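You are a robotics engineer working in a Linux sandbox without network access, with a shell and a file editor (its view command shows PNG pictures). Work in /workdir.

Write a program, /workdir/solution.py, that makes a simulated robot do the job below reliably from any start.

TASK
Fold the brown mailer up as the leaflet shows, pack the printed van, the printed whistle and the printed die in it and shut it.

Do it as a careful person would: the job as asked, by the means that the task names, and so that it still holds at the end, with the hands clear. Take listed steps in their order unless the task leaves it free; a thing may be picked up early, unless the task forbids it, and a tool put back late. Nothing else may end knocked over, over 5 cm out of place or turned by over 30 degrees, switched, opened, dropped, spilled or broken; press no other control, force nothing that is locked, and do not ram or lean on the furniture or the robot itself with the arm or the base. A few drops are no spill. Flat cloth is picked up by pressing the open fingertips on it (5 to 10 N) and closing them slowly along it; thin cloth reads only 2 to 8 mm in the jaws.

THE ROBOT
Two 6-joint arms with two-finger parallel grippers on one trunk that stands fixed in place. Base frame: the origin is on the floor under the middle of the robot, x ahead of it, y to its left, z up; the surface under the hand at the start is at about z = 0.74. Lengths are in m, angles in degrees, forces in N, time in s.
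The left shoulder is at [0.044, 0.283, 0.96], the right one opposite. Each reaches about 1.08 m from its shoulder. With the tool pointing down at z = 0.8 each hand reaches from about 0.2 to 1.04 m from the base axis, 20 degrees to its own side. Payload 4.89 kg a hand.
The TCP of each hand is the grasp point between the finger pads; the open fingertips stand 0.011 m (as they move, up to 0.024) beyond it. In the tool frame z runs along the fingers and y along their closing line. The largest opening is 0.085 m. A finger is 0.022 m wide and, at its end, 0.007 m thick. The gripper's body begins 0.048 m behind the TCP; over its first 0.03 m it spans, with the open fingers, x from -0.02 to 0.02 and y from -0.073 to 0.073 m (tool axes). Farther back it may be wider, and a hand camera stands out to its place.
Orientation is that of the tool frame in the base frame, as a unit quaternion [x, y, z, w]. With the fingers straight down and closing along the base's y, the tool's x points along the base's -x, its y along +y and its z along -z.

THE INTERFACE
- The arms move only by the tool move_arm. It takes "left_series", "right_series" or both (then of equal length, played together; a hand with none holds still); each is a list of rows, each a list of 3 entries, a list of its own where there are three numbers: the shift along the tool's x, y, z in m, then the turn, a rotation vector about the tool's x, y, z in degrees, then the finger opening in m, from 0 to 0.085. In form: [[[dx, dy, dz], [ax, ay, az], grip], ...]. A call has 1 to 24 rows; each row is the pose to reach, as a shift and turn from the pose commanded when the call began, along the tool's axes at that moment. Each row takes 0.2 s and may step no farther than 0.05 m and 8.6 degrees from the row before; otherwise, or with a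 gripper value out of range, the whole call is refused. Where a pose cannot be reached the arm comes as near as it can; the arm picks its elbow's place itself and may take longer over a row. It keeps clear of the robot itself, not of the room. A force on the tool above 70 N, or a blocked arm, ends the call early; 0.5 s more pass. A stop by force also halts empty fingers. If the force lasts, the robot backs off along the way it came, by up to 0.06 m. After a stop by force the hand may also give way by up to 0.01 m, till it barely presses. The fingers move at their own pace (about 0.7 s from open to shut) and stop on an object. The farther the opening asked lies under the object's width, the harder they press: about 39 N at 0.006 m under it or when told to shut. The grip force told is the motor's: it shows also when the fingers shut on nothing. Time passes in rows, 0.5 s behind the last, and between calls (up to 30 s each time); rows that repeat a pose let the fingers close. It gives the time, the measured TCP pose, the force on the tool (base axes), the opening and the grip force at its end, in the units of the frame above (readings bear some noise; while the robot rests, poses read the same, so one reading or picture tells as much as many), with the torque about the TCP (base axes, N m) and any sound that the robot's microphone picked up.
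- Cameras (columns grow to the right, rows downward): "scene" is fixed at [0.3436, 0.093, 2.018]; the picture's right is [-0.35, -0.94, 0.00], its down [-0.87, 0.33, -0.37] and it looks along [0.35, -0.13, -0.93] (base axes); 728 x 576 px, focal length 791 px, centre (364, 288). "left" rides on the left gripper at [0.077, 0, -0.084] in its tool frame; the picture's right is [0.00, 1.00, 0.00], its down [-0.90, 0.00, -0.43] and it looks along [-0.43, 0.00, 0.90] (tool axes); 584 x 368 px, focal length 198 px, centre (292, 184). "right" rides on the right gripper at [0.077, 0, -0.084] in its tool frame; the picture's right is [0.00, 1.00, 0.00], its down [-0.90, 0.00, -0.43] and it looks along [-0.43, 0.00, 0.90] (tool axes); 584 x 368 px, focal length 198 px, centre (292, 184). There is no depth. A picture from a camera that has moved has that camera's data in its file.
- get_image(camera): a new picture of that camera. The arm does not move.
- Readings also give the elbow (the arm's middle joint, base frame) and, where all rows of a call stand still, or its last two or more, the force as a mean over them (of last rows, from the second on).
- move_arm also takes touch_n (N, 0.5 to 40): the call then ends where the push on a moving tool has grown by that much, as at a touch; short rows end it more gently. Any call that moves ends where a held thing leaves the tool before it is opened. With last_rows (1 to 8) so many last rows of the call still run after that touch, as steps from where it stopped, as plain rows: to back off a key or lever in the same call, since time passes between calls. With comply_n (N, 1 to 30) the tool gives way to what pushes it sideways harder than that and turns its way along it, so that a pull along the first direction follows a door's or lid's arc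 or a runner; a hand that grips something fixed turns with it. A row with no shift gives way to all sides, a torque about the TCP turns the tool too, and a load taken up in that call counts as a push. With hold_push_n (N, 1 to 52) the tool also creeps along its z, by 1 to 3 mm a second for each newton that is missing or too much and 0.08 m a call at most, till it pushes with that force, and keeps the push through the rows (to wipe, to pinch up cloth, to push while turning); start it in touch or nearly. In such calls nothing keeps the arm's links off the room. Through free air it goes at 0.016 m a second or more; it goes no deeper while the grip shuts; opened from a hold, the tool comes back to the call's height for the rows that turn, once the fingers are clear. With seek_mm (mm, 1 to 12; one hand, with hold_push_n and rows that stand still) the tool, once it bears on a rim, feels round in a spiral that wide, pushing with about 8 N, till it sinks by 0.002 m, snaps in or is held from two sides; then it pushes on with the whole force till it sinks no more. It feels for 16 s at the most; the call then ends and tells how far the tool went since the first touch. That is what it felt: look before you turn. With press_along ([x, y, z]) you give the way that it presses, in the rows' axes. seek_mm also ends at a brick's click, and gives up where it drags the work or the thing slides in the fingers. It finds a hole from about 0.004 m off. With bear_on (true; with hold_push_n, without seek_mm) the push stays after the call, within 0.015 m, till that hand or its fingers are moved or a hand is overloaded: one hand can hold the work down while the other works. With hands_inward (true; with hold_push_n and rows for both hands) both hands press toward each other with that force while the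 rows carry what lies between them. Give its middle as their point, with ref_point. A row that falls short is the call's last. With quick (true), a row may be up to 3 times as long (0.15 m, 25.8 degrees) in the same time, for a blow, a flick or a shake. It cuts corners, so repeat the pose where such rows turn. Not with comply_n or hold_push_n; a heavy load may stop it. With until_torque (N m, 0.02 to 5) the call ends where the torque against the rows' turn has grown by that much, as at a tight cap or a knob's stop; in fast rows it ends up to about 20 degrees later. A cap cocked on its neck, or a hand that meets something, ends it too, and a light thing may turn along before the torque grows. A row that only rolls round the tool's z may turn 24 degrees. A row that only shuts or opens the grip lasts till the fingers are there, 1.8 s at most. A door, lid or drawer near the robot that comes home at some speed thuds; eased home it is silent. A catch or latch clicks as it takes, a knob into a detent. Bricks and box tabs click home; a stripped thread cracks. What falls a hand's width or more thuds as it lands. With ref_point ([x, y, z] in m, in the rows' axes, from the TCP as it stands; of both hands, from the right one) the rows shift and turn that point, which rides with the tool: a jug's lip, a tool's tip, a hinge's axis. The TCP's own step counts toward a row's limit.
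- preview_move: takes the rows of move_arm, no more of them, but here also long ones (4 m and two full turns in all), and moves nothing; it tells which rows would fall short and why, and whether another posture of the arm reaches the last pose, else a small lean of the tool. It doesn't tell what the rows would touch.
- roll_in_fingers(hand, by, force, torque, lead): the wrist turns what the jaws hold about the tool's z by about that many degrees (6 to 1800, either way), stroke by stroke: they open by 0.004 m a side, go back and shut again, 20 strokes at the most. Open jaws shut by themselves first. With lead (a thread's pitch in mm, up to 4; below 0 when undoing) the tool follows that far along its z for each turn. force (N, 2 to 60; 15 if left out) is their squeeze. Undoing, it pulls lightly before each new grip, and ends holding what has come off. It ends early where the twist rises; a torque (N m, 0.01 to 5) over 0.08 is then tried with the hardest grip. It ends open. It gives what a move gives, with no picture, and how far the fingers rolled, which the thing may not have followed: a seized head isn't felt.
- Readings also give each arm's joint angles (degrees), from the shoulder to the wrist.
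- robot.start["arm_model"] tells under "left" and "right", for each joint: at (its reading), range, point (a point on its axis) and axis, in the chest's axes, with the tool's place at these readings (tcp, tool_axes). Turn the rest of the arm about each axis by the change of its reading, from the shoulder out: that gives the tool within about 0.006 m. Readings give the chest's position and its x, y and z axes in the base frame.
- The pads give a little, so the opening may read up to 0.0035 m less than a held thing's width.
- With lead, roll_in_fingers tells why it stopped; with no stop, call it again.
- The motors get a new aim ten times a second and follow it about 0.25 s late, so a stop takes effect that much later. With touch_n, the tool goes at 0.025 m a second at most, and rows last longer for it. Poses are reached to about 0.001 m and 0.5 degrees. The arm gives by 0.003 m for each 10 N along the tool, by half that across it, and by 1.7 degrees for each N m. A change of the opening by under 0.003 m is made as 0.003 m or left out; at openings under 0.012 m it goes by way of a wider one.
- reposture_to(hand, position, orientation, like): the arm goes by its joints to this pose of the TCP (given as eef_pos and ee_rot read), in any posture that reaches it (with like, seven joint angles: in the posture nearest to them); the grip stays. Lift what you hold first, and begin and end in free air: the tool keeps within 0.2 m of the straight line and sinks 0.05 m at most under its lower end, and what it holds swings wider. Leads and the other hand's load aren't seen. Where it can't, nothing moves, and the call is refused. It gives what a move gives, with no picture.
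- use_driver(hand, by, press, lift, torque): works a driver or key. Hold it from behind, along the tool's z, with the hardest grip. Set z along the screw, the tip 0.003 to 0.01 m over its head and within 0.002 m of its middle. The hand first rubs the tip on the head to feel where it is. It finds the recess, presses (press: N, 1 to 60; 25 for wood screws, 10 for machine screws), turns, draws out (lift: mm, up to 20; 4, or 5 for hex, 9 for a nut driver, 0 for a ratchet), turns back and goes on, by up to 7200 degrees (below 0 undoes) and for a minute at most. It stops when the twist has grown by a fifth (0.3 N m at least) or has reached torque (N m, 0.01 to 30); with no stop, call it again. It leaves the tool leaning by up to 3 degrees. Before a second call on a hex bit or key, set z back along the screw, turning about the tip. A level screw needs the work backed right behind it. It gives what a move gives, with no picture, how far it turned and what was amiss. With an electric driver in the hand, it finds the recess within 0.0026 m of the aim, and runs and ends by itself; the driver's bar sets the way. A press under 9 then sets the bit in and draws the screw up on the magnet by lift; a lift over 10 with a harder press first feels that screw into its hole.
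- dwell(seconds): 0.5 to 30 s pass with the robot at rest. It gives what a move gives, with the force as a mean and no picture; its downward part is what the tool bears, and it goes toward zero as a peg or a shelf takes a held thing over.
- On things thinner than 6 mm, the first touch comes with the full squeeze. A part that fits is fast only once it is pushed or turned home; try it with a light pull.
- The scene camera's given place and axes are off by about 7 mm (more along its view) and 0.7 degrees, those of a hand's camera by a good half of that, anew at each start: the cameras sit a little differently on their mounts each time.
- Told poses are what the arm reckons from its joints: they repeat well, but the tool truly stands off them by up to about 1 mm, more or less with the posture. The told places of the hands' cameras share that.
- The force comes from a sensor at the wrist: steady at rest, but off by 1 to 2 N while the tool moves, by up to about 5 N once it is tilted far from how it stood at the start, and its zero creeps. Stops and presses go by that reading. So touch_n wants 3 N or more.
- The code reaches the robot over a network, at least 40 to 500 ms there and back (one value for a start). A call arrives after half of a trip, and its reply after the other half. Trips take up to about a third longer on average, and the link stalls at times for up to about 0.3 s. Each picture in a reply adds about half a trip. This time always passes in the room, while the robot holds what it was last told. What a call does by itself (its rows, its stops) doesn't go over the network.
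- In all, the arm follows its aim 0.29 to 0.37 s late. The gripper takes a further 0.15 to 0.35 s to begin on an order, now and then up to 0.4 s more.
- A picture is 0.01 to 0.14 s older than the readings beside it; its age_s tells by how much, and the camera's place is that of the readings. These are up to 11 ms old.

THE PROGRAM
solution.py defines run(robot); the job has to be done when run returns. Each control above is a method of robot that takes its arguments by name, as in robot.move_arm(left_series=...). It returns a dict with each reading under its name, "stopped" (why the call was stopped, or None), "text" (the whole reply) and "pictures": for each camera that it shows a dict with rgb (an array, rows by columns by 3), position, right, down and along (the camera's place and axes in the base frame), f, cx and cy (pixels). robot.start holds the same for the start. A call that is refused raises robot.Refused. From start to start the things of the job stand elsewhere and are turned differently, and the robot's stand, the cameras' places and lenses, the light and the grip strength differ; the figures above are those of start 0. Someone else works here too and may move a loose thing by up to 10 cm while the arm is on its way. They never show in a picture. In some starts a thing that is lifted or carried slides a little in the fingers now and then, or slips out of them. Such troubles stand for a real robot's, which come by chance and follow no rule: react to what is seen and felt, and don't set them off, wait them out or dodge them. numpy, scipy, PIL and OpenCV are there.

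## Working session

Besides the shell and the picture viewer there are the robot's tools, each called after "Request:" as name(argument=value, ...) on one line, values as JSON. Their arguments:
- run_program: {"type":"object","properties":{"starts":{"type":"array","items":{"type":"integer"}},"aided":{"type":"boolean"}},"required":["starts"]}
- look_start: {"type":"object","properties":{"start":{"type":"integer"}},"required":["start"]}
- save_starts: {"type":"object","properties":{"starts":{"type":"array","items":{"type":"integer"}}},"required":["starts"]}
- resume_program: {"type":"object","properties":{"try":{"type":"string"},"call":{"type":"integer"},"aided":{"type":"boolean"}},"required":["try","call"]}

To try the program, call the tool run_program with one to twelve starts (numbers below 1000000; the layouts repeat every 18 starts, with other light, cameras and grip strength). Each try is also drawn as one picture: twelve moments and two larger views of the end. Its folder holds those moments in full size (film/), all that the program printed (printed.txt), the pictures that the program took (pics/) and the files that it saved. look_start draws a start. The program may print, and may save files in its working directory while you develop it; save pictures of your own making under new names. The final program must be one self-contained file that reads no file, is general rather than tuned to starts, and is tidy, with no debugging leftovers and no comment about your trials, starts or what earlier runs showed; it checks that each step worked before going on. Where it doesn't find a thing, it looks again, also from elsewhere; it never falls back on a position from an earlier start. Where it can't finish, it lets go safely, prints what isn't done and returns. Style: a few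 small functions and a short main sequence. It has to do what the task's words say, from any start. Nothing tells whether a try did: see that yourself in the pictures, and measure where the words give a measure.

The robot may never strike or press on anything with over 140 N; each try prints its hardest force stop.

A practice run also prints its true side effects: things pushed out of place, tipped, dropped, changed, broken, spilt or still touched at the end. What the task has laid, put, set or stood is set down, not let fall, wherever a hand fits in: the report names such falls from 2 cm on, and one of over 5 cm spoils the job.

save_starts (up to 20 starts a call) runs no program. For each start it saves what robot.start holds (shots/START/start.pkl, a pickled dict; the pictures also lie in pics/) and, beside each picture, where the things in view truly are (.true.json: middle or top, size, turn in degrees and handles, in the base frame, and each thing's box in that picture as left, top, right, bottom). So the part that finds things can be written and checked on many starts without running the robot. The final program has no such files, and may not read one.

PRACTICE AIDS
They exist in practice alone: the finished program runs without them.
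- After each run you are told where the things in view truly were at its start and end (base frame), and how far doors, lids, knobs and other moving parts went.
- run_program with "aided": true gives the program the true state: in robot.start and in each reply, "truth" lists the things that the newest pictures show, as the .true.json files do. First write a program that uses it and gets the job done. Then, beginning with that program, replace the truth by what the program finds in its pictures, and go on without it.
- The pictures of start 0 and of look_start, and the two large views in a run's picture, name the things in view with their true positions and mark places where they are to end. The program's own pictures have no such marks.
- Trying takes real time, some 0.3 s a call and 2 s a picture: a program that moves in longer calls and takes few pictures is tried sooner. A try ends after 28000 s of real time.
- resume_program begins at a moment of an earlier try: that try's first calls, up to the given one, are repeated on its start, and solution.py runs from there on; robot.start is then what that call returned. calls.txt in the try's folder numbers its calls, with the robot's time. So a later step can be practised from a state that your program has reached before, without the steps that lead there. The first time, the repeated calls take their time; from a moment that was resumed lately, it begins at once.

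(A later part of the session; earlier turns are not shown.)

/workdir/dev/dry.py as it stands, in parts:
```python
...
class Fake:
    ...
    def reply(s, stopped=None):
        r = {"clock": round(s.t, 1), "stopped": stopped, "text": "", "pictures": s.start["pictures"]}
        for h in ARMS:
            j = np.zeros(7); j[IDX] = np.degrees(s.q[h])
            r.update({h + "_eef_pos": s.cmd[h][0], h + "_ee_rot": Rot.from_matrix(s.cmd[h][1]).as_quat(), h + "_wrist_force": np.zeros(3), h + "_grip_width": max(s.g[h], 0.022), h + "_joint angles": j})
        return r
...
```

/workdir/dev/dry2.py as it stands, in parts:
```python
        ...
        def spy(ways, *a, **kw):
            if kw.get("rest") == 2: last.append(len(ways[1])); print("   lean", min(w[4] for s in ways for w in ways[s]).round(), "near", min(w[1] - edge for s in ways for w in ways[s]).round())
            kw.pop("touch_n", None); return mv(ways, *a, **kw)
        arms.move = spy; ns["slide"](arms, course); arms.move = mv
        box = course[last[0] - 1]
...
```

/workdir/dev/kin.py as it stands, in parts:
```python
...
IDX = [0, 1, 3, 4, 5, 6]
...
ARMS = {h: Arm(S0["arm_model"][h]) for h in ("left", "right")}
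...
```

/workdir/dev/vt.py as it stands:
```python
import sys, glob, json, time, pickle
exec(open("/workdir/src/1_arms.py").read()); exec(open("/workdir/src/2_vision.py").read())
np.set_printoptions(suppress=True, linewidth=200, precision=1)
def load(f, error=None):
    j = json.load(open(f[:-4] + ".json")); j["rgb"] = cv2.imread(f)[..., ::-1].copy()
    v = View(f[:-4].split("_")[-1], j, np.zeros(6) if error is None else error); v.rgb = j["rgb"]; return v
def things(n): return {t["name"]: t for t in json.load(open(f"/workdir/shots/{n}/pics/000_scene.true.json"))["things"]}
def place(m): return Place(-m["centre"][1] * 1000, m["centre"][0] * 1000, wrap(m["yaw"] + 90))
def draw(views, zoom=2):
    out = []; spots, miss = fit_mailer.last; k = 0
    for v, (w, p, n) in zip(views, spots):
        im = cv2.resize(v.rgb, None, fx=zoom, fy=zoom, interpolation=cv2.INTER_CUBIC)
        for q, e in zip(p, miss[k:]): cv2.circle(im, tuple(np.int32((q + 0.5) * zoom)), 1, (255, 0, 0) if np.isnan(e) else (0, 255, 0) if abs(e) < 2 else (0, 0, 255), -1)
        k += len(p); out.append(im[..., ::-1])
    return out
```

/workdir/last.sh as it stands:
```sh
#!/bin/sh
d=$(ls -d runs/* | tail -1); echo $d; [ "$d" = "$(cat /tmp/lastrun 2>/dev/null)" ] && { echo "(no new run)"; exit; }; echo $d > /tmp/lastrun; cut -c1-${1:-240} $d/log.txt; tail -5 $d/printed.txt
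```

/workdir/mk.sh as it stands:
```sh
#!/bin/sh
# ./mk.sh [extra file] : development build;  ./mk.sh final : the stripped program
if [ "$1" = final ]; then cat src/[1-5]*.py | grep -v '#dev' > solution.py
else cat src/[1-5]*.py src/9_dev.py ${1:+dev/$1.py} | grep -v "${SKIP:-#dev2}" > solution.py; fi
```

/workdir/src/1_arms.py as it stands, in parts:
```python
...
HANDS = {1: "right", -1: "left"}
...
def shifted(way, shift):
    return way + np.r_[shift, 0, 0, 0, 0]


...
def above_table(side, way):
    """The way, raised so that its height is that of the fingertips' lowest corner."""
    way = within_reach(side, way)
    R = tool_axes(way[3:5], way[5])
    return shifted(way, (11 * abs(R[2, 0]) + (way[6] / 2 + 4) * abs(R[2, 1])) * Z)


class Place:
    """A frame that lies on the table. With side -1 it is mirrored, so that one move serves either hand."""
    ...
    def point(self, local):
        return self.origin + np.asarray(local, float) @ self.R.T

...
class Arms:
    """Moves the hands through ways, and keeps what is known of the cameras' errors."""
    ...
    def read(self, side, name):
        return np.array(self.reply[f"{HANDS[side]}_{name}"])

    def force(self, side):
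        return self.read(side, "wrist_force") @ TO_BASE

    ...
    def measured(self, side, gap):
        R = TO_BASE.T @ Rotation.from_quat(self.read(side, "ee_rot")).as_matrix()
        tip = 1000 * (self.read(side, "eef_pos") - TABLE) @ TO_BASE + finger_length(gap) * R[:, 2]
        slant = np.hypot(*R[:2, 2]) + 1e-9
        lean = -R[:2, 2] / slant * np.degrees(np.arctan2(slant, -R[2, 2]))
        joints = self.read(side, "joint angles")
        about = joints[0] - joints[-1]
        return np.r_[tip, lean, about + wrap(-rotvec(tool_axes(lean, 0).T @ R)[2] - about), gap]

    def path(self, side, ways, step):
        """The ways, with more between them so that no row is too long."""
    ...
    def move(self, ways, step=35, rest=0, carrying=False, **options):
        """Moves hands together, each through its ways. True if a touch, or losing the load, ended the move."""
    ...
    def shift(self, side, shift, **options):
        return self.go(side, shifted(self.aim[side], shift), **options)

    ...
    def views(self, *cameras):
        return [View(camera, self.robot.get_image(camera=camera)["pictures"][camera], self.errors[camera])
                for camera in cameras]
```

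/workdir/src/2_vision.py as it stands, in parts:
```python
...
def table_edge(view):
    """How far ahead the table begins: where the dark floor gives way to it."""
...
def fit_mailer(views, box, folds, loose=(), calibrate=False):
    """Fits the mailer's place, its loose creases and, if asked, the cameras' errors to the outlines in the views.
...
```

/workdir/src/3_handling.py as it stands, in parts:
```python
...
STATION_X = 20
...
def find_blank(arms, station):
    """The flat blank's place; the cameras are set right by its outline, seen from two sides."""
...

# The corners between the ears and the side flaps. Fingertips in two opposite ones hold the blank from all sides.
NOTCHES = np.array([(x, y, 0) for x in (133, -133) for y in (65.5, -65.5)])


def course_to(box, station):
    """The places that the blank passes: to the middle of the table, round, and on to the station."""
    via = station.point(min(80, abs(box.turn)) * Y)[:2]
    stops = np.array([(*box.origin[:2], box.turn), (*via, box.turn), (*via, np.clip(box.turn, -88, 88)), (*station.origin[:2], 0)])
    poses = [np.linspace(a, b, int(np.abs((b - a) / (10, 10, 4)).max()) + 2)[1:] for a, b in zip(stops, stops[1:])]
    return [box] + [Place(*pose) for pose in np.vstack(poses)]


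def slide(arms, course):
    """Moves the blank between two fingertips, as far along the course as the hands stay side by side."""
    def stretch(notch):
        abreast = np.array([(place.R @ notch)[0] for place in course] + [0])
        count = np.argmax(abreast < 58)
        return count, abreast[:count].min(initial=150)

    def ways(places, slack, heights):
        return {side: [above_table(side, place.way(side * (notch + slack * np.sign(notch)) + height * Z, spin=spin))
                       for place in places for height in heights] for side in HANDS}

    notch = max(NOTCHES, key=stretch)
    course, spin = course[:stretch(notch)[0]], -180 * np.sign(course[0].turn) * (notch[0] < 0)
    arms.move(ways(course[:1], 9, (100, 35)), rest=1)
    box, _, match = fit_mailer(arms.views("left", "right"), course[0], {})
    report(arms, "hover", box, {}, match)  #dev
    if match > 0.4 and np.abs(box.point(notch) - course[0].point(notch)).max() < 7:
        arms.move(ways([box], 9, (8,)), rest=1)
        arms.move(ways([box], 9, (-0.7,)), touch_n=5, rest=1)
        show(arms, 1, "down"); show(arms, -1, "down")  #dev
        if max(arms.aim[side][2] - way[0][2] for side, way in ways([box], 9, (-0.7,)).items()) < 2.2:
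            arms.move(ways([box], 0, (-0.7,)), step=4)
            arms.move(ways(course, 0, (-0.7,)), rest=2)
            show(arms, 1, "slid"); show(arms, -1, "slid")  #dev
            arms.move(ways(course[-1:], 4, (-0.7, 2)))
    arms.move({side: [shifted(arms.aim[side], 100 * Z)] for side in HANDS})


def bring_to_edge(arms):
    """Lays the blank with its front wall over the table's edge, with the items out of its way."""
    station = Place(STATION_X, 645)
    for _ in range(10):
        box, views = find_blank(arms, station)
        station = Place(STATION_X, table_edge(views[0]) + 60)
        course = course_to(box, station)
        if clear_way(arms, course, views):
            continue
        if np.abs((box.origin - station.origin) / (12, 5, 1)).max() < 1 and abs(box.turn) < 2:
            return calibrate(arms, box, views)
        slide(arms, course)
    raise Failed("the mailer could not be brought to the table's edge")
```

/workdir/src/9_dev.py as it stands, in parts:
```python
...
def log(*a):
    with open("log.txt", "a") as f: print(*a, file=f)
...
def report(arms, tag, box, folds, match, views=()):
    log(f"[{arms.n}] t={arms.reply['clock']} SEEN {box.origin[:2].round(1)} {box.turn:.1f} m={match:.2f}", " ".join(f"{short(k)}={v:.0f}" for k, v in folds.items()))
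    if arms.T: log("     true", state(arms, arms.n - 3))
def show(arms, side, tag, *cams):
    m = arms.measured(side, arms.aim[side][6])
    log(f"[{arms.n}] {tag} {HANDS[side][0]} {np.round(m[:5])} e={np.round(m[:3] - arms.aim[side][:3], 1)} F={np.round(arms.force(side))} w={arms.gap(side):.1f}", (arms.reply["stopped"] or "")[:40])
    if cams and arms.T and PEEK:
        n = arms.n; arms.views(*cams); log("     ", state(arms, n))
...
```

```bash
cd /workdir && ./last.sh 200
```

```text
runs/033_start7
[4] t=2.3 SEEN [-26.6 865.4] 179.1 m=0.77 
     true  | -24 868 179 tilt 0
[7] t=8.3 SEEN [-25.5 867.2] 178.7 m=0.65 
     true  | -24 868 179 tilt 0
[9] down r [118. 938.   1.   0.  -7.] e=[0. 0. 0.] F=[-1. -1.  0.] w=0.0 stopped in row 2 (left hand): the force 
[9] down l [-169.  796.    0.   -0.   -0.] e=[0. 0. 0.] F=[1. 0. 1.] w=0.0 stopped in row 2 (left hand): the force 
[12] slid r [ 82. 638.   2.  -0.  -0.] e=[ 1.  -0.2  3. ] F=[ 3. -0.  9.] w=0.0 
[12] slid l [-41. 907.   1.   0.  -7.] e=[ 0.3 -0.8  1. ] F=[-2.  0.  4.] w=0.0 
[18] t=28.9 SEEN [ 45.2 764.9] 99.2 m=0.86 
     true  | 47 767 99 tilt 0
[21] t=35.2 SEEN [ 46.1 769.2] 99.0 m=0.57 
     true  | 47 767 99 tilt 0
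[23] down r [141. 640.   0.  -0.  -0.] e=[0. 0. 0.] F=[-0. -0.  0.] w=0.0 stopped in row 2 (left hand): the force 
[23] down l [-49. 898.   1.   0.  -4.] e=[0. 0. 0.] F=[2. 0. 0.] w=0.0 stopped in row 2 (left hand): the force 
[25] slid r [ 80. 636.   0.   0.   0.] e=[-0.5 -0.3  0.8] F=[ 0. -1. -1.] w=0.0 
[25] slid l [-41. 907.   1.  -0.  -7.] e=[ 0.1 -0.   1. ] F=[-0.  1.  3.] w=0.0 
[31] t=49.7 SEEN [ 18.4 769.2] 88.7 m=0.86 
     true  | 20 771 89 tilt 0
[34] t=56.3 SEEN [ 21.  770.2] 88.4 m=0.64 
     true  | 20 771 89 tilt 0
[36] down r [100. 910.  -0.  -0.  -2.] e=[0.3 0.3 0.1] F=[-0. -1.  0.] w=0.0 
[36] down l [-58. 630.  -1.  -0.   0.] e=[-0.6 -0.4  0.1] F=[ 1. -2.  1.] w=0.0 
FAILED 38 stopped in row 7 (left hand): the force on the tool passed its limit at 70 N (the readings are from after the stop); the commanded pose is now the measured one
Not done: stopped in row 7 (left hand): the force on the tool passed its limit at 70 N (the readings are from after the stop); the commanded pose is now the measured one
```

View /workdir/runs/033_start7/film.png

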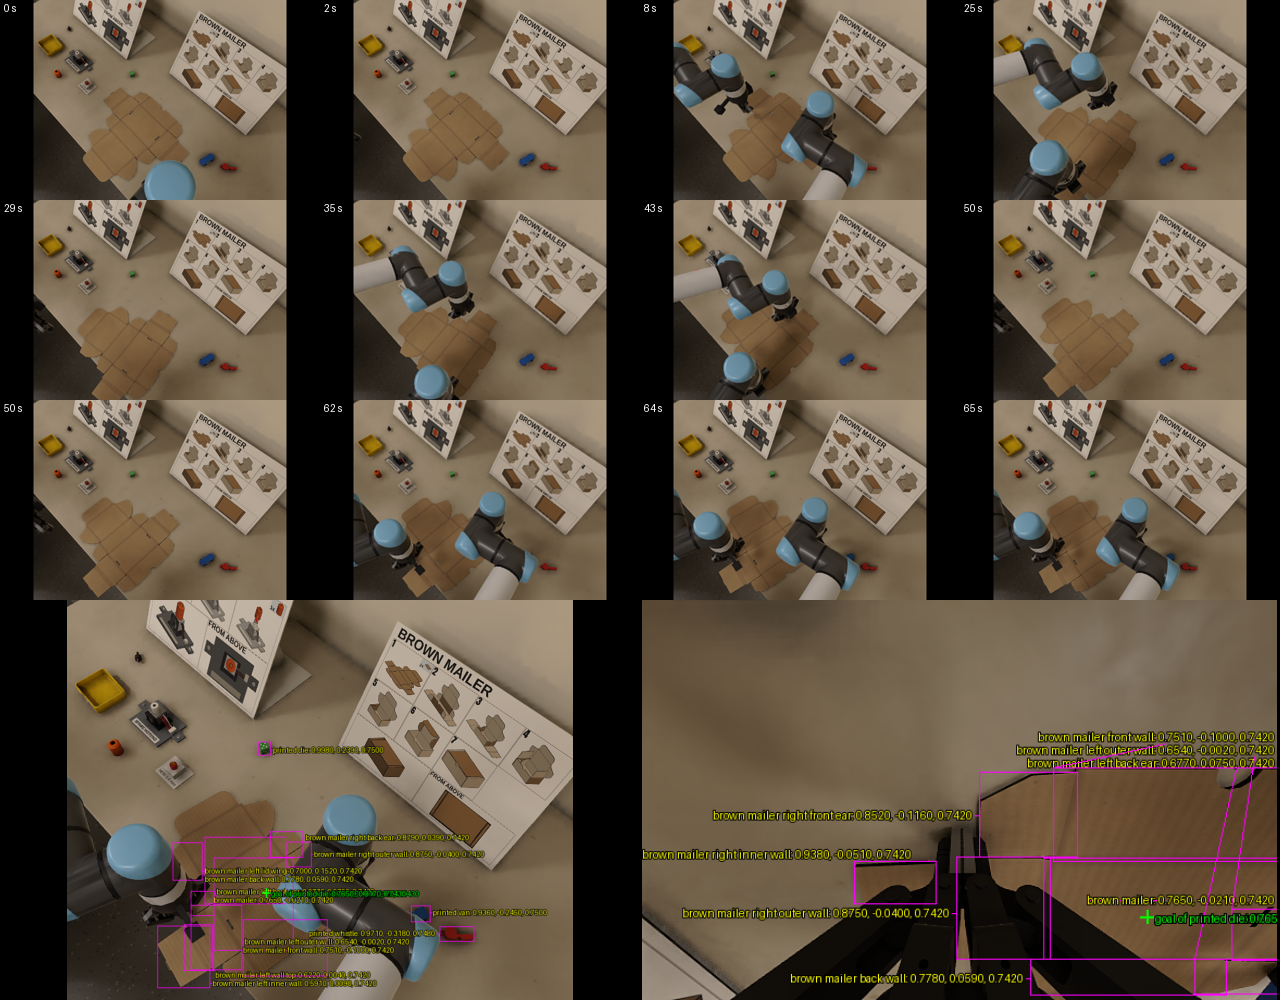

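```bash
cd /workdir && cat runs/033*/calls.txt | cut -c1-160 | head -45; grep -A12 "^10 \|^11 \|^12 \|^38 " runs/033*/texts.txt | grep "clock\|force\|eef\|stop" | grep -v gripper
```

```text
1 2.3 s move_arm
2 2.5 s get_image
3 2.8 s get_image
4 3.1 s get_image
5 8.3 s move_arm
6 8.5 s get_image
7 8.8 s get_image
8 10.3 s move_arm
9 11.7 s move_arm
10 13.3 s move_arm
11 18.9 s move_arm
12 22.1 s move_arm
13 23.3 s move_arm
14 24.6 s move_arm
15 28.9 s move_arm
16 29.0 s get_image
17 29.3 s get_image
18 29.6 s get_image
19 35.2 s move_arm
20 35.4 s get_image
21 35.7 s get_image
22 37.1 s move_arm
23 38.6 s move_arm
24 40.2 s move_arm
25 42.8 s move_arm
26 44.0 s move_arm
27 45.5 s move_arm
28 49.7 s move_arm
29 49.9 s get_image
30 50.1 s get_image
31 50.4 s get_image
32 56.3 s move_arm
33 56.5 s get_image
34 56.9 s get_image
35 58.3 s move_arm
36 59.6 s move_arm
37 62.1 s move_arm
38 64.1 s move_arm
39 64.3 s get_image
40 64.6 s get_image
41 64.8 s get_image
10 clock: 13.3
left_eef_pos: [0.8048, 0.16, 0.7645]
left_wrist_force: [-1.1, 0.8, 2.0]
right_eef_pos: [0.9272, -0.109, 0.7653]
right_wrist_force: [-0.5, 0.7, -0.6]
11 clock: 18.9
left_eef_pos: [0.8379, 0.1132, 0.7645]
left_wrist_force: [-0.4, 0.4, 1.6]
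right_eef_pos: [0.7076, -0.1535, 0.7665]
right_wrist_force: [2.6, -1.0, 6.9]
12 clock: 22.1
left_eef_pos: [0.9046, 0.0405, 0.7649]
left_wrist_force: [0.0, 1.8, 3.6]
left_mean force: [-0.08, 1.63, 3.52]
right_eef_pos: [0.6376, -0.0817, 0.7665]
right_wrist_force: [-0.1, -2.9, 8.6]
38 clock: 64.1
left_eef_pos: [0.6443, 0.0649, 0.765]
left_wrist_force: [-0.6, -1.6, -0.7]
right_eef_pos: [0.8886, -0.1087, 0.7643]
right_wrist_force: [-0.6, -0.9, 0.3]
```

```bash
cd /workdir && python - <<'E'
s = open("src/3_handling.py").read()
a = s.index("# The corners between the ears"); b = s.index("def bring_to_edge")
s = s[:a] + '''# The corners between the ears and the side flaps. Fingertips in two opposite ones hold the blank from all sides.
NOTCHES = np.array([(x, y, 0) for x in (127, -127) for y in (53, -53)])


def course_to(box, station):
    """The places that the blank passes: to the middle of the table, round, and on to the station."""
    via = station.point(min(95, 1.1 * abs(box.turn)) * Y)[:2]
    stops = np.array([(*box.origin[:2], box.turn), (*via, box.turn), (*via, np.clip(box.turn, -88, 88)), (*station.origin[:2], 0)])
    poses = [np.linspace(a, b, int(np.abs((b - a) / (10, 10, 4)).max()) + 2)[1:] for a, b in zip(stops, stops[1:])]
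    return [box] + [Place(*pose) for pose in np.vstack(poses)]


def slide(arms, course, edge):
    """Moves the blank between two fingertips, as far along the course as the hands stay side by side."""
    def stretch(notch):
        abreast = np.array([(place.R @ notch)[0] for place in course] + [0])
        count = np.argmax(abreast < 46)
        return count, abreast[:count].min(initial=150)

    def way(side, place, play, height):
        """The shut fingertips in their notch, on the table or, where they might catch on its edge, just above it."""
        tip = place.point(side * (notch + np.sign(notch) * (np.abs(place.R.T) @ (11, 6.3, 0) + play)))
        return above_table(side, np.r_[tip[:2], height + np.interp(tip[1] - edge, (6, 18), (0.8, -0.8)), 0, 0, 90 * side, 0])

    def ways(places, play, heights=(0,)):
        return {side: [way(side, place, play, height) for place in places for height in heights] for side in HANDS}

    notch = max(NOTCHES, key=stretch)
    course = course[:stretch(notch)[0]]
    arms.move(ways(course[:1], 9, (100, 35)), rest=1)
    box, _, match = fit_mailer(arms.views("left", "right"), course[0], {})
    report(arms, "hover", box, {}, match)  #dev
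    if match > 0.4 and np.abs(box.point(notch) - course[0].point(notch)).max() < 8:
        arms.move(ways([box], 9, (10,)), rest=1)
        blocked = arms.move(ways([box], 9), touch_n=9, rest=1)
        show(arms, 1, "down"); show(arms, -1, "down")  #dev
        if not blocked and not arms.move(ways([box, *course], 1.8), touch_n=12, rest=2):
            show(arms, 1, "slid"); show(arms, -1, "slid")  #dev
            arms.move(ways(course[-1:], 4))
        show(arms, 1, "end")  #dev
    arms.move({side: [shifted(arms.aim[side], 100 * Z)] for side in HANDS})


''' + s[b:]
s = s.replace('''        station = Place(STATION_X, table_edge(views[0]) + 60)
''', '''        edge = table_edge(views[0])
        station = Place(STATION_X, edge + 60)
''').replace("slide(arms, course)\n", "slide(arms, course, edge)\n")
open("src/3_handling.py", "w").write(s)
s = open("dev/dry2.py").read().replace('ns["slide"](arms, course)', 'ns["slide"](arms, course, edge)').replace("len(ways[1]))", "len(ways[1]) - 1)")
open("dev/dry2.py", "w").write(s)
E
./mk.sh;  python dev/dry2.py 2>&1 | tail -80
```

```text
0 [ -6. 727.   0.] 24.0
   lean 0.0 near -1.0
1 [ 71. 724.   0.] 29.0
   lean 0.0 near -1.0
2 [-78. 763.   0.] -17.0
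   lean 0.0 near -1.0
3 [-43. 787.   0.] -41.0
   lean 0.0 near -1.0
4 [-84. 748.   0.] -46.0
   lean 0.0 near -1.0
5 [-61. 797.   0.] -93.0
   lean -6.0 near -1.0
6 [-13. 726.   0.] -33.0
   lean 0.0 near -1.0
7 [-24. 868.   0.] 179.0
   lean -11.0 near 17.0
   -> [ 20. 790.   0.] 88.0
   lean -5.0 near -1.0
8 [ 67. 740.   0.] 32.0
   lean 0.0 near -1.0
9 [ 21. 843.   0.] -138.0
  1 step_back <module> {wall: (0, (-0.569))}
   lean 0.0 near 17.0
   -> [ 20. 740.   0.] -88.0
   lean 0.0 near -1.0
10 [ 99. 740.   0.] -4.0
   lean 0.0 near -1.0
11 [-27. 763.   0.] 1.0
   lean 0.0 near -1.0
12 [-27. 725.   0.] -29.0
   lean 0.0 near -1.0
13 [ 99. 742.   0.] -7.0
  1 step_back <module> {wall: (0, (-0.563))}
   lean 0.0 near -1.0
14 [ 60. 722.   0.] -6.0
   lean 0.0 near -1.0
15 [101. 701.   0.] 19.0
   lean 0.0 near -1.0
16 [ 53. 807.   0.] 140.0
   lean -0.0 near 17.0
   -> [ 20. 740.   0.] 88.0
   lean 0.0 near -1.0
17 [ 51. 704.   0.] -13.0
  1 step_back <module> {wall: (0, (-0.573))}
   lean 0.0 near -1.0
```

Request:
run_program(starts=[7], aided=true)

```text
start 7: the program ran to its end; ended at 96 s after 59 calls; force stops 0; side effects: none; picture: runs/034_start7/film.png
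truly, at the start (base frame, m): brown mailer middle [0.868, 0.024, 0.741], turned 89.0 degrees; printed van middle [0.936, -0.245, 0.75], turned 165.0 degrees; brown mailer inside top [0.864, 0.024, 0.743], turned 89.0 degrees; printed whistle middle [0.971, -0.318, 0.748], turned 134.0 degrees; printed die middle [0.998, 0.239, 0.75], turned -23.0 degrees; brown mailer tuck flap middle [0.633, 0.029, 0.741], turned to -0.0 degrees (shut 90.0, open 0.0); brown mailer right lid wing middle [0.71, 0.121, 0.741], turned to 0.0 degrees (shut 90.0, open 0.0); brown mailer left lid wing middle [0.706, -0.065, 0.741], turned to 0.0 degrees (shut 90.0, open 0.0); brown mailer left inner wall middle [0.864, -0.152, 0.741], turned to -0.0 degrees (shut 90.0, open 0.0); brown mailer left back ear middle [0.786, -0.076, 0.741], turned to 0.0 degrees (shut 90.0, open 0.0); brown mailer lid middle [0.708, 0.028, 0.741], turned to -0.0 degrees (shut 90.0, open 0.0); brown mailer left wall top middle [0.864, -0.121, 0.741], turned to -0.0 degrees (shut 90.0, open 0.0); brown mailer left outer wall middle [0.865, -0.088, 0.741], turned to -0.0 degrees (shut 90.0, open 0.0); brown mailer right back ear middle [0.791, 0.128, 0.741], turned to 0.0 degrees (shut 90.0, open 0.0); brown mailer back wall middle [0.787, 0.026, 0.741], turned to -0.0 degrees (shut 90.0, open 0.0); brown mailer left front ear middle [0.944, -0.08, 0.741], turned to -0.0 degrees (shut 90.0, open 0.0)
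truly, at the end (base frame, m): brown mailer middle [0.786, -0.022, 0.742], turned 55.0 degrees; printed van middle [0.936, -0.245, 0.75], turned 165.0 degrees; brown mailer inside top [0.783, -0.019, 0.743], turned 55.0 degrees; printed whistle middle [0.971, -0.318, 0.748], turned 134.0 degrees; printed die middle [0.998, 0.239, 0.75], turned -23.0 degrees; brown mailer right lid wing middle [0.709, 0.146, 0.742], turned to 0.0 degrees (shut 90.0, open 0.0); brown mailer right back ear middle [0.78, 0.108, 0.742], turned to 0.0 degrees (shut 90.0, open 0.0); brown mailer lid middle [0.656, 0.07, 0.742], turned to -0.0 degrees (shut 90.0, open 0.0); brown mailer back wall middle [0.72, 0.025, 0.742], turned to 0.0 degrees (shut 90.0, open 0.0); brown mailer right outer wall middle [0.851, 0.07, 0.742], turned to -0.0 degrees (shut 90.0, open 0.0); brown mailer right wall top middle [0.87, 0.097, 0.742], turned to 0.0 degrees (shut 90.0, open 0.0); brown mailer tuck flap middle [0.594, 0.113, 0.742], turned to -0.0 degrees (shut 90.0, open 0.0); brown mailer right inner wall middle [0.888, 0.123, 0.742], turned to 0.0 degrees (shut 90.0, open 0.0); brown mailer left inner wall middle [0.685, -0.166, 0.742], turned to 0.0 degrees (shut 90.0, open 0.0); brown mailer left wall top middle [0.703, -0.14, 0.742], turned to 0.0 degrees (shut 90.0, open 0.0); nozzle middle [0.825, 0.335, 0.761], turned -90.0 degrees
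truly, parts that move: brown mailer tuck flap turns from 90 (shut) to 0 (open) degrees: -0 at the start, -0 to -0 on the way, -0 at the end; brown mailer right lid wing turns from 90 (shut) to 0 (open) degrees: 0 at the start, 0 to 0 on the way, 0 at the end; brown mailer left lid wing turns from 90 (shut) to 0 (open) degrees: 0 at the start, 0 to 0 on the way, 0 at the end; brown mailer left inner wall turns from 90 (shut) to 0 (open) degrees: -0 at the start, -0 to -0 on the way, 0 at the end; brown mailer left back ear turns from 90 (shut) to 0 (open) degrees: 0 at the start, 0 to 0 on the way, 0 at the end; brown mailer lid turns from 90 (shut) to 0 (open) degrees: -0 at the start, -0 to -0 on the way, -0 at the end; brown mailer left wall top turns from 90 (shut) to 0 (open) degrees: -0 at the start, -0 to -0 on the way, 0 at the end; brown mailer left outer wall turns from 90 (shut) to 0 (open) degrees: -0 at the start, -0 to -0 on the way, 0 at the end
Not done: a pose is out of reach
```

```bash
cd /workdir && ./last.sh 200
```

```text
runs/034_start7
[4] t=2.3 SEEN [-26.6 865.4] 179.1 m=0.77 
     true  | -24 868 179 tilt 0
[7] t=8.9 SEEN [-24.5 867.6] 178.6 m=0.58 
     true  | -24 868 179 tilt 0
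[9] down r [124. 932.  -0.  -0.  -5.] e=[-0.1 -0.7  0.2] F=[-1. -0.  0.] w=0.0 
[9] down l [-173.  803.    0.   -0.    0.] e=[ 0.1 -0.   1.2] F=[1. 0. 2.] w=0.0 
[10] end r [168. 831.   0.  -0.  -0.] e=[0. 0. 0.] F=[-0. -1. -0.] w=0.0 stopped in row 13 (left hand): the force
[15] t=23.6 SEEN [ 19.6 786.8] 173.1 m=0.87 
     true  | 22 787 173 tilt 0
[18] t=30.1 SEEN [ 20.  787.7] 172.9 m=0.57 
     true  | 22 787 173 tilt 0
[20] down r [175. 838.  -1.   0.   0.] e=[-0.2 -0.5  0.2] F=[ 0. -1.  2.] w=0.0 
[20] down l [-135.  736.    0.   -0.   -0.] e=[-0.1 -0.7  1.1] F=[-0. -1.  3.] w=0.0 
[21] end r [168. 829.  -1.   0.   0.] e=[0. 0. 0.] F=[-1. -2.  2.] w=0.0 stopped in row 5 (left hand): the force 
[26] t=40.9 SEEN [ 19.  786.6] 171.6 m=0.88 
     true  | 21 787 171 tilt 0
[29] t=47.5 SEEN [ 19.3 786.8] 171.5 m=0.56 
     true  | 21 787 171 tilt 0
[31] down r [177. 834.  -0.  -0.  -0.] e=[1.  0.4 0.4] F=[-0. -2.  2.] w=0.0 
[31] down l [-138.  739.    0.   -0.   -0.] e=[-1.3 -0.6  1. ] F=[-0. -1.  6.] w=0.0 
[32] end r [175. 833.  -0.   0.  -0.] e=[0. 0. 0.] F=[-0. -1. -0.] w=0.0 stopped in row 2 (left hand): the force 
[37] t=57.4 SEEN [ 19.2 786.5] 171.6 m=0.89 
     true  | 21 787 171 tilt 0
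[40] t=64.0 SEEN [ 19.5 786.5] 171.5 m=0.56 
     true  | 21 787 171 tilt 0
[42] down r [176. 833.  -1.   0.   0.] e=[ 0.2 -0.2  0.3] F=[-0. -1.  2.] w=0.0 
[42] down l [-138.  740.    0.    0.   -0.] e=[-0.6  0.5  1.1] F=[ 1. -1.  2.] w=0.0 
[43] end r [174. 764.  -0.  -0.  -0.] e=[0. 0. 0.] F=[-0. -1. -0.] w=0.0 stopped in row 11 (left hand): the force
[48] t=77.3 SEEN [ 21.9 785.5] 146.8 m=0.87 
     true  | 22 787 146 tilt 0
[51] t=83.8 SEEN [ 20.1 787.1] 146.0 m=0.47 
     true  | 22 787 146 tilt 0
[53] down r [185. 765.  -1.   0.  -0.] e=[0.5 0.3 0.3] F=[-0. -1.  2.] w=0.0 
[53] down l [-145.  808.    0.    0.    0.] e=[-0.5 -1.   0.9] F=[ 0. -2.  4.] w=0.0 
[54] end r [174. 760.  -1.   0.  -0.] e=[0. 0. 0.] F=[-1. -2.  2.] w=0.0 stopped in row 5 (left hand): the force 
FAILED 56 a pose is out of reach
Not done: a pose is out of reach
```

```bash
cd /workdir && for k in 32 43 55 56; do sed -n "/^$k /,/^chest pos/p" runs/034*/texts.txt | grep -v "gripper_force\|grip_width\|elbow\|chest\|torque" | cut -c1-400; done
```

```text
32 clock: 52.0
left_eef_pos: [0.7396, 0.1363, 0.7645]
left_ee_rot: [0.707, 0.708, -0.001, 0.001]
left_wrist_force: [0.4, -1.1, 0.1]
left_joint angles: [12.1, 47.7, 0.0, 80.1, 127.8, 89.9, -77.8]
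right_eef_pos: [0.8327, -0.175, 0.7638]
right_ee_rot: [-0.707, 0.707, 0.0, 0.001]
right_wrist_force: [-0.8, 0.3, -0.1]
right_joint angles: [8.1, 56.7, 0.0, 62.0, 118.7, 89.9, -81.9]
left joints allow a turn about the tool's z of: [90.0, -250.0]
right joints allow a turn about the tool's z of: [250.0, -90.0]
43 clock: 71.9
left_eef_pos: [0.8131, 0.1348, 0.7645]
left_ee_rot: [0.706, 0.708, 0.001, 0.002]
left_wrist_force: [0.9, -2.1, 1.8]
left_joint angles: [11.1, 55.8, 0.0, 63.6, 119.7, 89.9, -78.7]
right_eef_pos: [0.7644, -0.1743, 0.7639]
right_ee_rot: [-0.706, 0.708, 0.0, 0.0]
right_wrist_force: [-1.4, 0.4, -0.4]
right_joint angles: [8.9, 48.8, 0.0, 78.0, 126.7, 90.0, -81.0]
left joints allow a turn about the tool's z of: [90.0, -250.0]
right joints allow a turn about the tool's z of: [250.0, -90.0]
55 clock: 90.9
left_eef_pos: [0.8131, 0.1349, 0.8622]
left_ee_rot: [0.708, 0.706, -0.001, -0.003]
left_wrist_force: [0.1, -0.5, -1.1]
left_joint angles: [11.2, 49.9, 0.0, 59.2, 108.7, 90.2, -78.9]
right_eef_pos: [0.7612, -0.1744, 0.8621]
right_ee_rot: [-0.706, 0.708, 0.0, 0.001]
right_wrist_force: [-1.0, 0.3, -1.1]
right_joint angles: [8.9, 41.1, 0.0, 75.5, 116.8, 89.9, -81.0]
left joints allow a turn about the tool's z of: [90.0, -250.0]
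right joints allow a turn about the tool's z of: [250.0, -90.0]
56 clock: 94.8
left_eef_pos: [0.7365, 0.1484, 0.887]
left_ee_rot: [0.998, -0.053, 0.032, 0.026]
left_wrist_force: [0.2, -0.9, -1.0]
left_joint angles: [10.4, 36.2, 0.0, 81.5, 121.7, 87.5, -175.5]
left hand out of reach, approached as far as the arm can: row 15 (row 15: joint 6 at its end (1 is at the shoulder); short by 0.002 m and 3.0 degrees)
right_eef_pos: [0.5994, -0.2146, 0.9327]
right_ee_rot: [-0.002, 0.993, 0.084, 0.086]
right_wrist_force: [-0.3, 1.0, 0.1]
right_joint angles: [3.5, 12.1, 0.0, 113.2, 135.9, 81.0, 4.1]
left joints allow a turn about the tool's z of: [0.0, -350.0]
right joints allow a turn about the tool's z of: [170.0, -180.0]
```

```bash
cd /workdir && python - <<'E'
s = open("src/1_arms.py").read()
s = s.replace("about = joints[0] - joints[-1]", "about = side * (joints[0] - joints[-1])")
open("src/1_arms.py", "w").write(s)
s = open("src/3_handling.py").read()
a = s.index("def slide"); b = s.index("def bring_to_edge")
s = s[:a] + '''def slide(arms, course):
    """Moves the blank between two fingertips, as far along the course as the hands stay side by side."""
    def stretch(notch):
        abreast = np.array([(place.R @ notch)[0] for place in course] + [0])
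        count = np.argmax(abreast < 46)
        return count, abreast[:count].min(initial=150)

    def way(side, place, play, height):
        tip = place.point(side * (notch + np.sign(notch) * (np.abs(place.R.T) @ (11, 6.3, 0) + play)))
        return above_table(side, np.r_[tip[:2], height, 0, 0, 90 * side, 0])

    notch = max(NOTCHES, key=stretch)
    course = course[:stretch(notch)[0]]
    arms.move({side: [way(side, course[0], 9, height) for height in (100, 35)] for side in HANDS}, rest=1)
    box, _, match = fit_mailer(arms.views("left", "right"), course[0], {})
    report(arms, "hover", box, {}, match)  #dev
    if match > 0.35 and np.abs(box.point(notch) - course[0].point(notch)).max() < 8:
        arms.move({side: [way(side, box, 9, 8)] for side in HANDS}, rest=1)
        levels = {side: arms.aim[side][2] - way(side, box, 9, -0.3)[2] if arms.shift(side, -11 * Z, touch_n=4) else 1.2
                  for side in HANDS}
        log("   levels", levels)  #dev
        stages = [(box, 9), (box, 2), *[(place, 2) for place in course], (course[-1], 4)]
        if max(levels.values()) < 2:
            arms.move({side: [way(side, *stage, levels[side]) for stage in stages] for side in HANDS}, touch_n=15)
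            show(arms, 1, "slid"); show(arms, -1, "slid")  #dev
    arms.move({side: [shifted(arms.aim[side], 100 * Z)] for side in HANDS})


''' + s[b:]
s = s.replace('''        edge = table_edge(views[0])
        station = Place(STATION_X, edge + 60)
''', '''        station = Place(STATION_X, table_edge(views[0]) + 60)
''').replace("slide(arms, course, edge)\n", "slide(arms, course)\n")
open("src/3_handling.py", "w").write(s)
s = open("dev/dry.py").read()
s = s.replace("j = np.zeros(7); j[IDX] = np.degrees(s.q[h])", "j = np.zeros(7); j[IDX] = np.degrees(s.q[h])")
E
./mk.sh; python -c "
import sys; sys.path.insert(0,'dev')
from kin import *
for h in ARMS: print(h, ARMS[h].ax.round(2).tolist(), np.degrees(ARMS[h].rng).round().tolist())"
```

```text
left [[0.0, 0.0, -1.0], [0.1, 0.99, 0.0], [0.1, 0.99, 0.0], [-0.1, -0.99, 0.0], [0.99, -0.1, 0.0], [-0.0, 0.0, 1.0]] [[-170.0, 170.0], [-95.0, 112.0], [2.0, 164.0], [-66.0, 273.0], [-170.0, 170.0], [-175.0, 175.0]]
right [[0.0, 0.0, 1.0], [0.03, 1.0, 0.0], [0.03, 1.0, 0.0], [-0.03, -1.0, 0.0], [-1.0, 0.03, -0.0], [0.0, 0.0, -1.0]] [[-170.0, 170.0], [-95.0, 112.0], [2.0, 164.0], [-66.0, 273.0], [-170.0, 170.0], [-175.0, 175.0]]
```

Request:
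run_program(starts=[7], aided=true)

```text
start 7: the program ran to its end; ended at 177 s after 91 calls; force stops 0; side effects: mailer is still touched; mailer flap is still touched; picture: runs/035_start7/film.png
truly, at the start (base frame, m): brown mailer middle [0.868, 0.024, 0.741], turned 89.0 degrees; printed van middle [0.936, -0.245, 0.75], turned 165.0 degrees; brown mailer inside top [0.864, 0.024, 0.743], turned 89.0 degrees; printed whistle middle [0.971, -0.318, 0.748], turned 134.0 degrees; printed die middle [0.998, 0.239, 0.75], turned -23.0 degrees; brown mailer tuck flap middle [0.633, 0.029, 0.741], turned to -0.0 degrees (shut 90.0, open 0.0); brown mailer right lid wing middle [0.71, 0.121, 0.741], turned to 0.0 degrees (shut 90.0, open 0.0); brown mailer left lid wing middle [0.706, -0.065, 0.741], turned to 0.0 degrees (shut 90.0, open 0.0); brown mailer left inner wall middle [0.864, -0.152, 0.741], turned to -0.0 degrees (shut 90.0, open 0.0); brown mailer left back ear middle [0.786, -0.076, 0.741], turned to 0.0 degrees (shut 90.0, open 0.0); brown mailer lid middle [0.708, 0.028, 0.741], turned to -0.0 degrees (shut 90.0, open 0.0); brown mailer left wall top middle [0.864, -0.121, 0.741], turned to -0.0 degrees (shut 90.0, open 0.0); brown mailer left outer wall middle [0.865, -0.088, 0.741], turned to -0.0 degrees (shut 90.0, open 0.0); brown mailer right back ear middle [0.791, 0.128, 0.741], turned to 0.0 degrees (shut 90.0, open 0.0); brown mailer back wall middle [0.787, 0.026, 0.741], turned to -0.0 degrees (shut 90.0, open 0.0); brown mailer left front ear middle [0.944, -0.08, 0.741], turned to -0.0 degrees (shut 90.0, open 0.0)
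truly, at the end (base frame, m): brown mailer middle [0.682, -0.02, 0.741], turned -89.0 degrees; printed van middle [0.936, -0.245, 0.75], turned 165.0 degrees; brown mailer inside top [0.686, -0.02, 0.743], turned -89.0 degrees; printed whistle middle [0.971, -0.318, 0.748], turned 134.0 degrees; printed die middle [0.998, 0.239, 0.75], turned -23.0 degrees; brown mailer tuck flap middle [0.916, -0.015, 0.742], turned to -0.1 degrees (shut 90.0, open 0.0); brown mailer front wall middle [0.601, -0.022, 0.741], turned to -0.0 degrees (shut 90.0, open 0.0); brown mailer right front ear middle [0.605, -0.124, 0.741], turned to 0.0 degrees (shut 90.0, open 0.0); brown mailer lid middle [0.841, -0.016, 0.742], turned to 0.0 degrees (shut 90.0, open 0.0); brown mailer right outer wall middle [0.684, -0.133, 0.742], turned to 0.0 degrees (shut 90.0, open 0.0); brown mailer back wall middle [0.762, -0.018, 0.741], turned to -0.0 degrees (shut 90.0, open 0.0); brown mailer left front ear middle [0.6, 0.08, 0.741], turned to 0.0 degrees (shut 90.0, open 0.0); brown mailer right lid wing middle [0.843, -0.109, 0.742], turned to 0.0 degrees (shut 90.0, open 0.0); brown mailer left outer wall middle [0.679, 0.092, 0.742], turned to 0.0 degrees (shut 90.0, open 0.0); brown mailer right wall top middle [0.685, -0.165, 0.742], turned to -0.1 degrees (shut 90.0, open 0.0); brown mailer right back ear middle [0.763, -0.121, 0.742], turned to 0.1 degrees (shut 90.0, open 0.0)
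truly, parts that move: brown mailer tuck flap turns from 90 (shut) to 0 (open) degrees: -0 at the start, -0.1 to -0 on the way, -0.1 at the end; brown mailer right lid wing turns from 90 (shut) to 0 (open) degrees: 0 at the start, 0 to 0 on the way, 0 at the end; brown mailer left lid wing turns from 90 (shut) to 0 (open) degrees: 0 at the start, 0 to 0 on the way, 0 at the end; brown mailer left inner wall turns from 90 (shut) to 0 (open) degrees: -0 at the start, -0 to -0 on the way, -0 at the end; brown mailer left back ear turns from 90 (shut) to 0 (open) degrees: 0 at the start, 0 to 0.1 on the way, 0 at the end; brown mailer lid turns from 90 (shut) to 0 (open) degrees: -0 at the start, -0 to 0.1 on the way, 0 at the end; brown mailer left wall top turns from 90 (shut) to 0 (open) degrees: -0 at the start, -0 to 0.4 on the way, 0.4 at the end; brown mailer left outer wall turns from 90 (shut) to 0 (open) degrees: -0 at the start, -0 to -0 on the way, 0 at the end
Not done: the right hand found nothing to press on
```

```bash
cd /workdir && ./last.sh 200
```

```text
runs/035_start7
[4] t=2.3 SEEN [-26.6 865.4] 179.1 m=0.77 
     true  | -24 868 179 tilt 0
[7] t=8.9 SEEN [-24.6 867.7] 178.6 m=0.60 
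     true  | -24 868 179 tilt 0
   levels {1: np.float64(-0.16629921375011053), -1: np.float64(0.27202415515622674)}
[11] slid r [175. 764.   2.  -0.  -0.] e=[0. 0. 0.] F=[-1. -4.  6.] w=0.0 stopped in row 21 (right hand): the forc
[11] slid l [-135.  812.    3.   -0.   -0.] e=[0. 0. 0.] F=[ 0. -1.  4.] w=0.0 stopped in row 21 (right hand): the forc
[16] t=28.4 SEEN [ 26.7 794.6] 155.3 m=0.84 
     true  | 27 795 155 tilt 0
[19] t=35.0 SEEN [ 26.7 796.9] 154.4 m=0.45 
     true  | 27 795 155 tilt 0
   levels {1: np.float64(-0.32763655299394473), -1: np.float64(0.3720726256005726)}
[23] slid r [151. 704.   2.   0.  -0.] e=[0. 0. 0.] F=[-1. -2.  3.] w=0.0 stopped in row 14 (left hand): the force
[23] slid l [-111.  873.    1.    0.   -0.] e=[0. 0. 0.] F=[ 1. -0. -1.] w=0.0 stopped in row 14 (left hand): the force
[28] t=50.9 SEEN [ 24.1 782.5] 124.3 m=0.85 
     true  | 25 786 124 tilt 0
[31] t=57.6 SEEN [ 23.  787.5] 124.1 m=0.55 
     true  | 25 786 124 tilt 0
   levels {1: np.float64(-0.12763655299385662), -1: np.float64(0.6723634400244045)}
[35] slid r [ 83. 647.  -0.  -0.  -0.] e=[-0.3  0.  -0.3] F=[-0.  0. -1.] w=0.0 
[35] slid l [-43. 927.   2.   0. -10.] e=[ 0.1 -0.   0.4] F=[ 1.  0. -0.] w=0.0 
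[40] t=73.8 SEEN [ 18.4 781.1] 89.3 m=0.84 
     true  | 20 783 89 tilt 0
[43] t=80.3 SEEN [ 18.6 783.2] 89.1 m=0.50 
     true  | 20 783 89 tilt 0
   levels {1: np.float64(-0.27561660173927965), -1: np.float64(0.3720241551562175)}
[48] slid r [161. 630.   2.   0.  -0.] e=[-0.5  0.5  2.4] F=[-2.  3.  6.] w=0.0 
[48] slid l [-120.  755.    3.   -0.    0.] e=[ 1.9 -1.   2.4] F=[ 2. -3.  6.] w=0.0 
[53] t=106.2 SEEN [ 29.6 687.5] 26.4 m=0.87 
     true  | 30 689 26 tilt 0
[56] t=112.9 SEEN [ 28.6 687.6] 25.4 m=0.43 
     true  | 30 689 26 tilt 0
   levels {1: np.float64(-0.12792737439937413), -1: np.float64(0.4720726256005598)}
[60] slid r [161. 631.  -1.   0.  -0.] e=[-0.6 -0.2 -0.5] F=[-0.  0. -1.] w=0.0 
[60] slid l [-122.  757.    1.   -0.   -0.] e=[0.4 0.  0.1] F=[ 1. -0. -1.] w=0.0 
[65] t=130.5 SEEN [ 19.1 690.7] 1.9 m=0.89 
     true  | 20 693 2 tilt 0
[69] t=139.4 SEEN [ 20.2 692.5] 1.5 m=0.83 
     true  | 20 693 2 tilt 0
   errors {'scene': [0.67, 0.55, 10.58, 0.7, 0.28, 0.19], 'left': [0.5, 3.23, 0.96, -0.38, -0.18, 0.63], 'right': [-1.2, -1.01, 2.93, -0.12, -0.07, 0.27]}
== raising the back wall
[76] hold l [ 36. 665.  12. -19. -54.] e=[-0.3  0.1 10.1] F=[ 2. -0. 24.] w=0.0 
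FAILED 88 the right hand found nothing to press on
Not done: the right hand found nothing to press on
```

```bash
cd /workdir && cat > dev/tx.py <<'E'
"""tx.py run first last [hand] : compact table of the replies"""
import sys, re, glob, numpy as np
from scipy.spatial.transform import Rotation as Rot
t = open(glob.glob(f"/workdir/runs/{sys.argv[1]}*/texts.txt")[0]).read(); np.set_printoptions(suppress=True, precision=1, linewidth=200)
for blk in re.split(r"\n(?=\d+ )", t):
    n = int(blk.split()[0])
    if not int(sys.argv[2]) <= n <= int(sys.argv[3]): continue
    g = lambda k: np.array(eval(re.search(k + r": (.*)", blk).group(1))); out = f"{n} t={g('clock')}"
    for h in sys.argv[4:] or ("left", "right"):
        R = Rot.from_quat(g(h + "_ee_rot")).as_matrix(); w = g(h + "_grip_width") * 1000; p = g(h + "_eef_pos") * 1000 + R[:, 2] * (57.15 * np.sqrt(1 - (w / 114.3 - 0.106) ** 2) - 32.6); f = g(h + "_wrist_force")
        out += f" | {h[0]} {np.array([-p[1], p[0], p[2] - 740])} F{np.array([-f[1], f[0], f[2]])} w{w:.0f}"
    print(out, *[l[:70] for l in blk.split("\n") if "stopped" in l or "heard" in l])
E
python dev/tx.py 035 70 88; ls runs/035*/pics | tail -3
```

```text
70 t=146.4 | l [-86.6 651.4 108.1] F[2.5 0.6 0.7] w0 | r [ 75.3 893.7  79.5] F[-0.2 -0.8 -0.5] w0
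71 t=149.2 | l [ 36.  664.4  19.7] F[3.4 0.9 2.5] w0 | r [ 75.6 893.8  79.5] F[-0.7 -1.1 -1. ] w0
72 t=150.7 | l [ 36.3 664.6  12.9] F[3.6 0.8 3.9] w0 | r [ 75.4 893.8  79.4] F[-0.5 -1.1 -0.7] w0 stopped in row 1 (left hand): the force on the tool changed by as much
73 t=152.1 | l [ 36.1 664.8  12. ] F[ 2.9  0.  16.5] w0 | r [ 75.4 893.6  79.7] F[-0.5 -1.1 -0.6] w0
74 t=153.5 | l [ 36.1 664.7  11.9] F[ 2.5 -0.2 22.2] w0 | r [ 75.4 893.5  79.8] F[-0.7 -0.8 -0.6] w0
75 t=154.8 | l [ 36.1 664.7  11.9] F[ 2.5 -0.3 21.9] w0 | r [ 75.4 893.5  79.8] F[-0.9 -0.8 -0.4] w0
76 t=156.2 | l [ 36.  664.7  11.9] F[ 2.1 -0.4 23.9] w0 | r [ 75.4 893.4  79.8] F[-0.7 -1.2 -0.8] w0
77 t=160.2 | l [ 36.1 664.7  11.9] F[ 2.6  0.  23.7] w0 | r [ 43.5 969.   11.5] F[-1.8 -1.1  0. ] w0
78 t=161.7 | l [ 36.  664.6  12.7] F[3.8 1.4 5.9] w0 | r [ 43.1 968.5   3.5] F[-0.7 -0.6  1.1] w0 stopped in row 1 (right hand): the force on the tool changed by as muc
79 t=163.2 | l [ 36.  664.6  12.7] F[3.8 1.  5.6] w0 | r [ 44.2 969.1   3.9] F[-1.3 -0.4 -1.1] w0
80 t=164.6 | l [ 36.  663.9  12.4] F[ 3.9 -0.7  6.1] w0 | r [ 44.  966.6   3.7] F[-1.1  1.5 -0.9] w0
81 t=166.0 | l [ 36.  663.7  12.4] F[ 3.9 -1.1  5.9] w0 | r [ 43.5 965.1   3.9] F[-0.8  2.9 -0.7] w0
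82 t=167.4 | l [ 36.1 663.7  12.4] F[ 4.  -1.2  6. ] w0 | r [ 44.4 963.7   3.9] F[-1.9  2.6 -1. ] w0
83 t=168.8 | l [ 36.1 663.8  12.4] F[ 4.  -1.   5.9] w0 | r [ 44.  961.6   4.7] F[-1.7  2.9 -0.1] w0
84 t=170.2 | l [ 36.  663.7  12.4] F[ 4.  -1.1  6.1] w0 | r [ 44.  960.2   4.5] F[-1.7  3.2  0.1] w0
85 t=171.6 | l [ 36.1 664.3  12.4] F[ 4.2 -1.4  6. ] w0 | r [ 43.7 959.2   4.9] F[-2.2  2.9  0.5] w0
86 t=173.0 | l [ 36.1 664.3  12.3] F[ 4.2 -1.6  6. ] w0 | r [ 44.2 957.6   4.8] F[-1.   3.6  0.2] w0
87 t=174.3 | l [ 36.  664.3  12.3] F[ 4.1 -1.3  6.1] w0 | r [ 43.8 956.6   4.6] F[-1.2  3.3  0. ] w0
88 t=175.7 | l [ 36.  664.3  12.4] F[ 3.9 -1.1  6.1] w0 | r [ 44.1 954.5   4.8] F[-0.7  3.1  0.9] w0
109_left.png
110_right.json
110_right.png
```

```bash
cd /workdir && cat > dev/f1.py <<'E'
def run(robot):
    arms = Arms(robot); mv = arms.move
    def slow(ways, *a, **k):
        if k.get("touch_n") != 15: return mv(ways, *a, **k)
        for i in range(len(ways[1])):
            mv({s: [ways[s][i]] for s in ways})
            log(i, *[f"{np.round(arms.measured(s, 0)[:3] - arms.aim[s][:3], 1)} F{np.round(arms.force(s))}" for s in HANDS], arms.aim[1][:2].round(), arms.aim[-1][:2].round())
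    arms.move = slow
    station = Place(20, 693); box, views = find_blank(arms, station)
    slide(arms, course_to(box, station)); find_blank(arms, station)
E
./mk.sh f1
```

```text
(no output)
```

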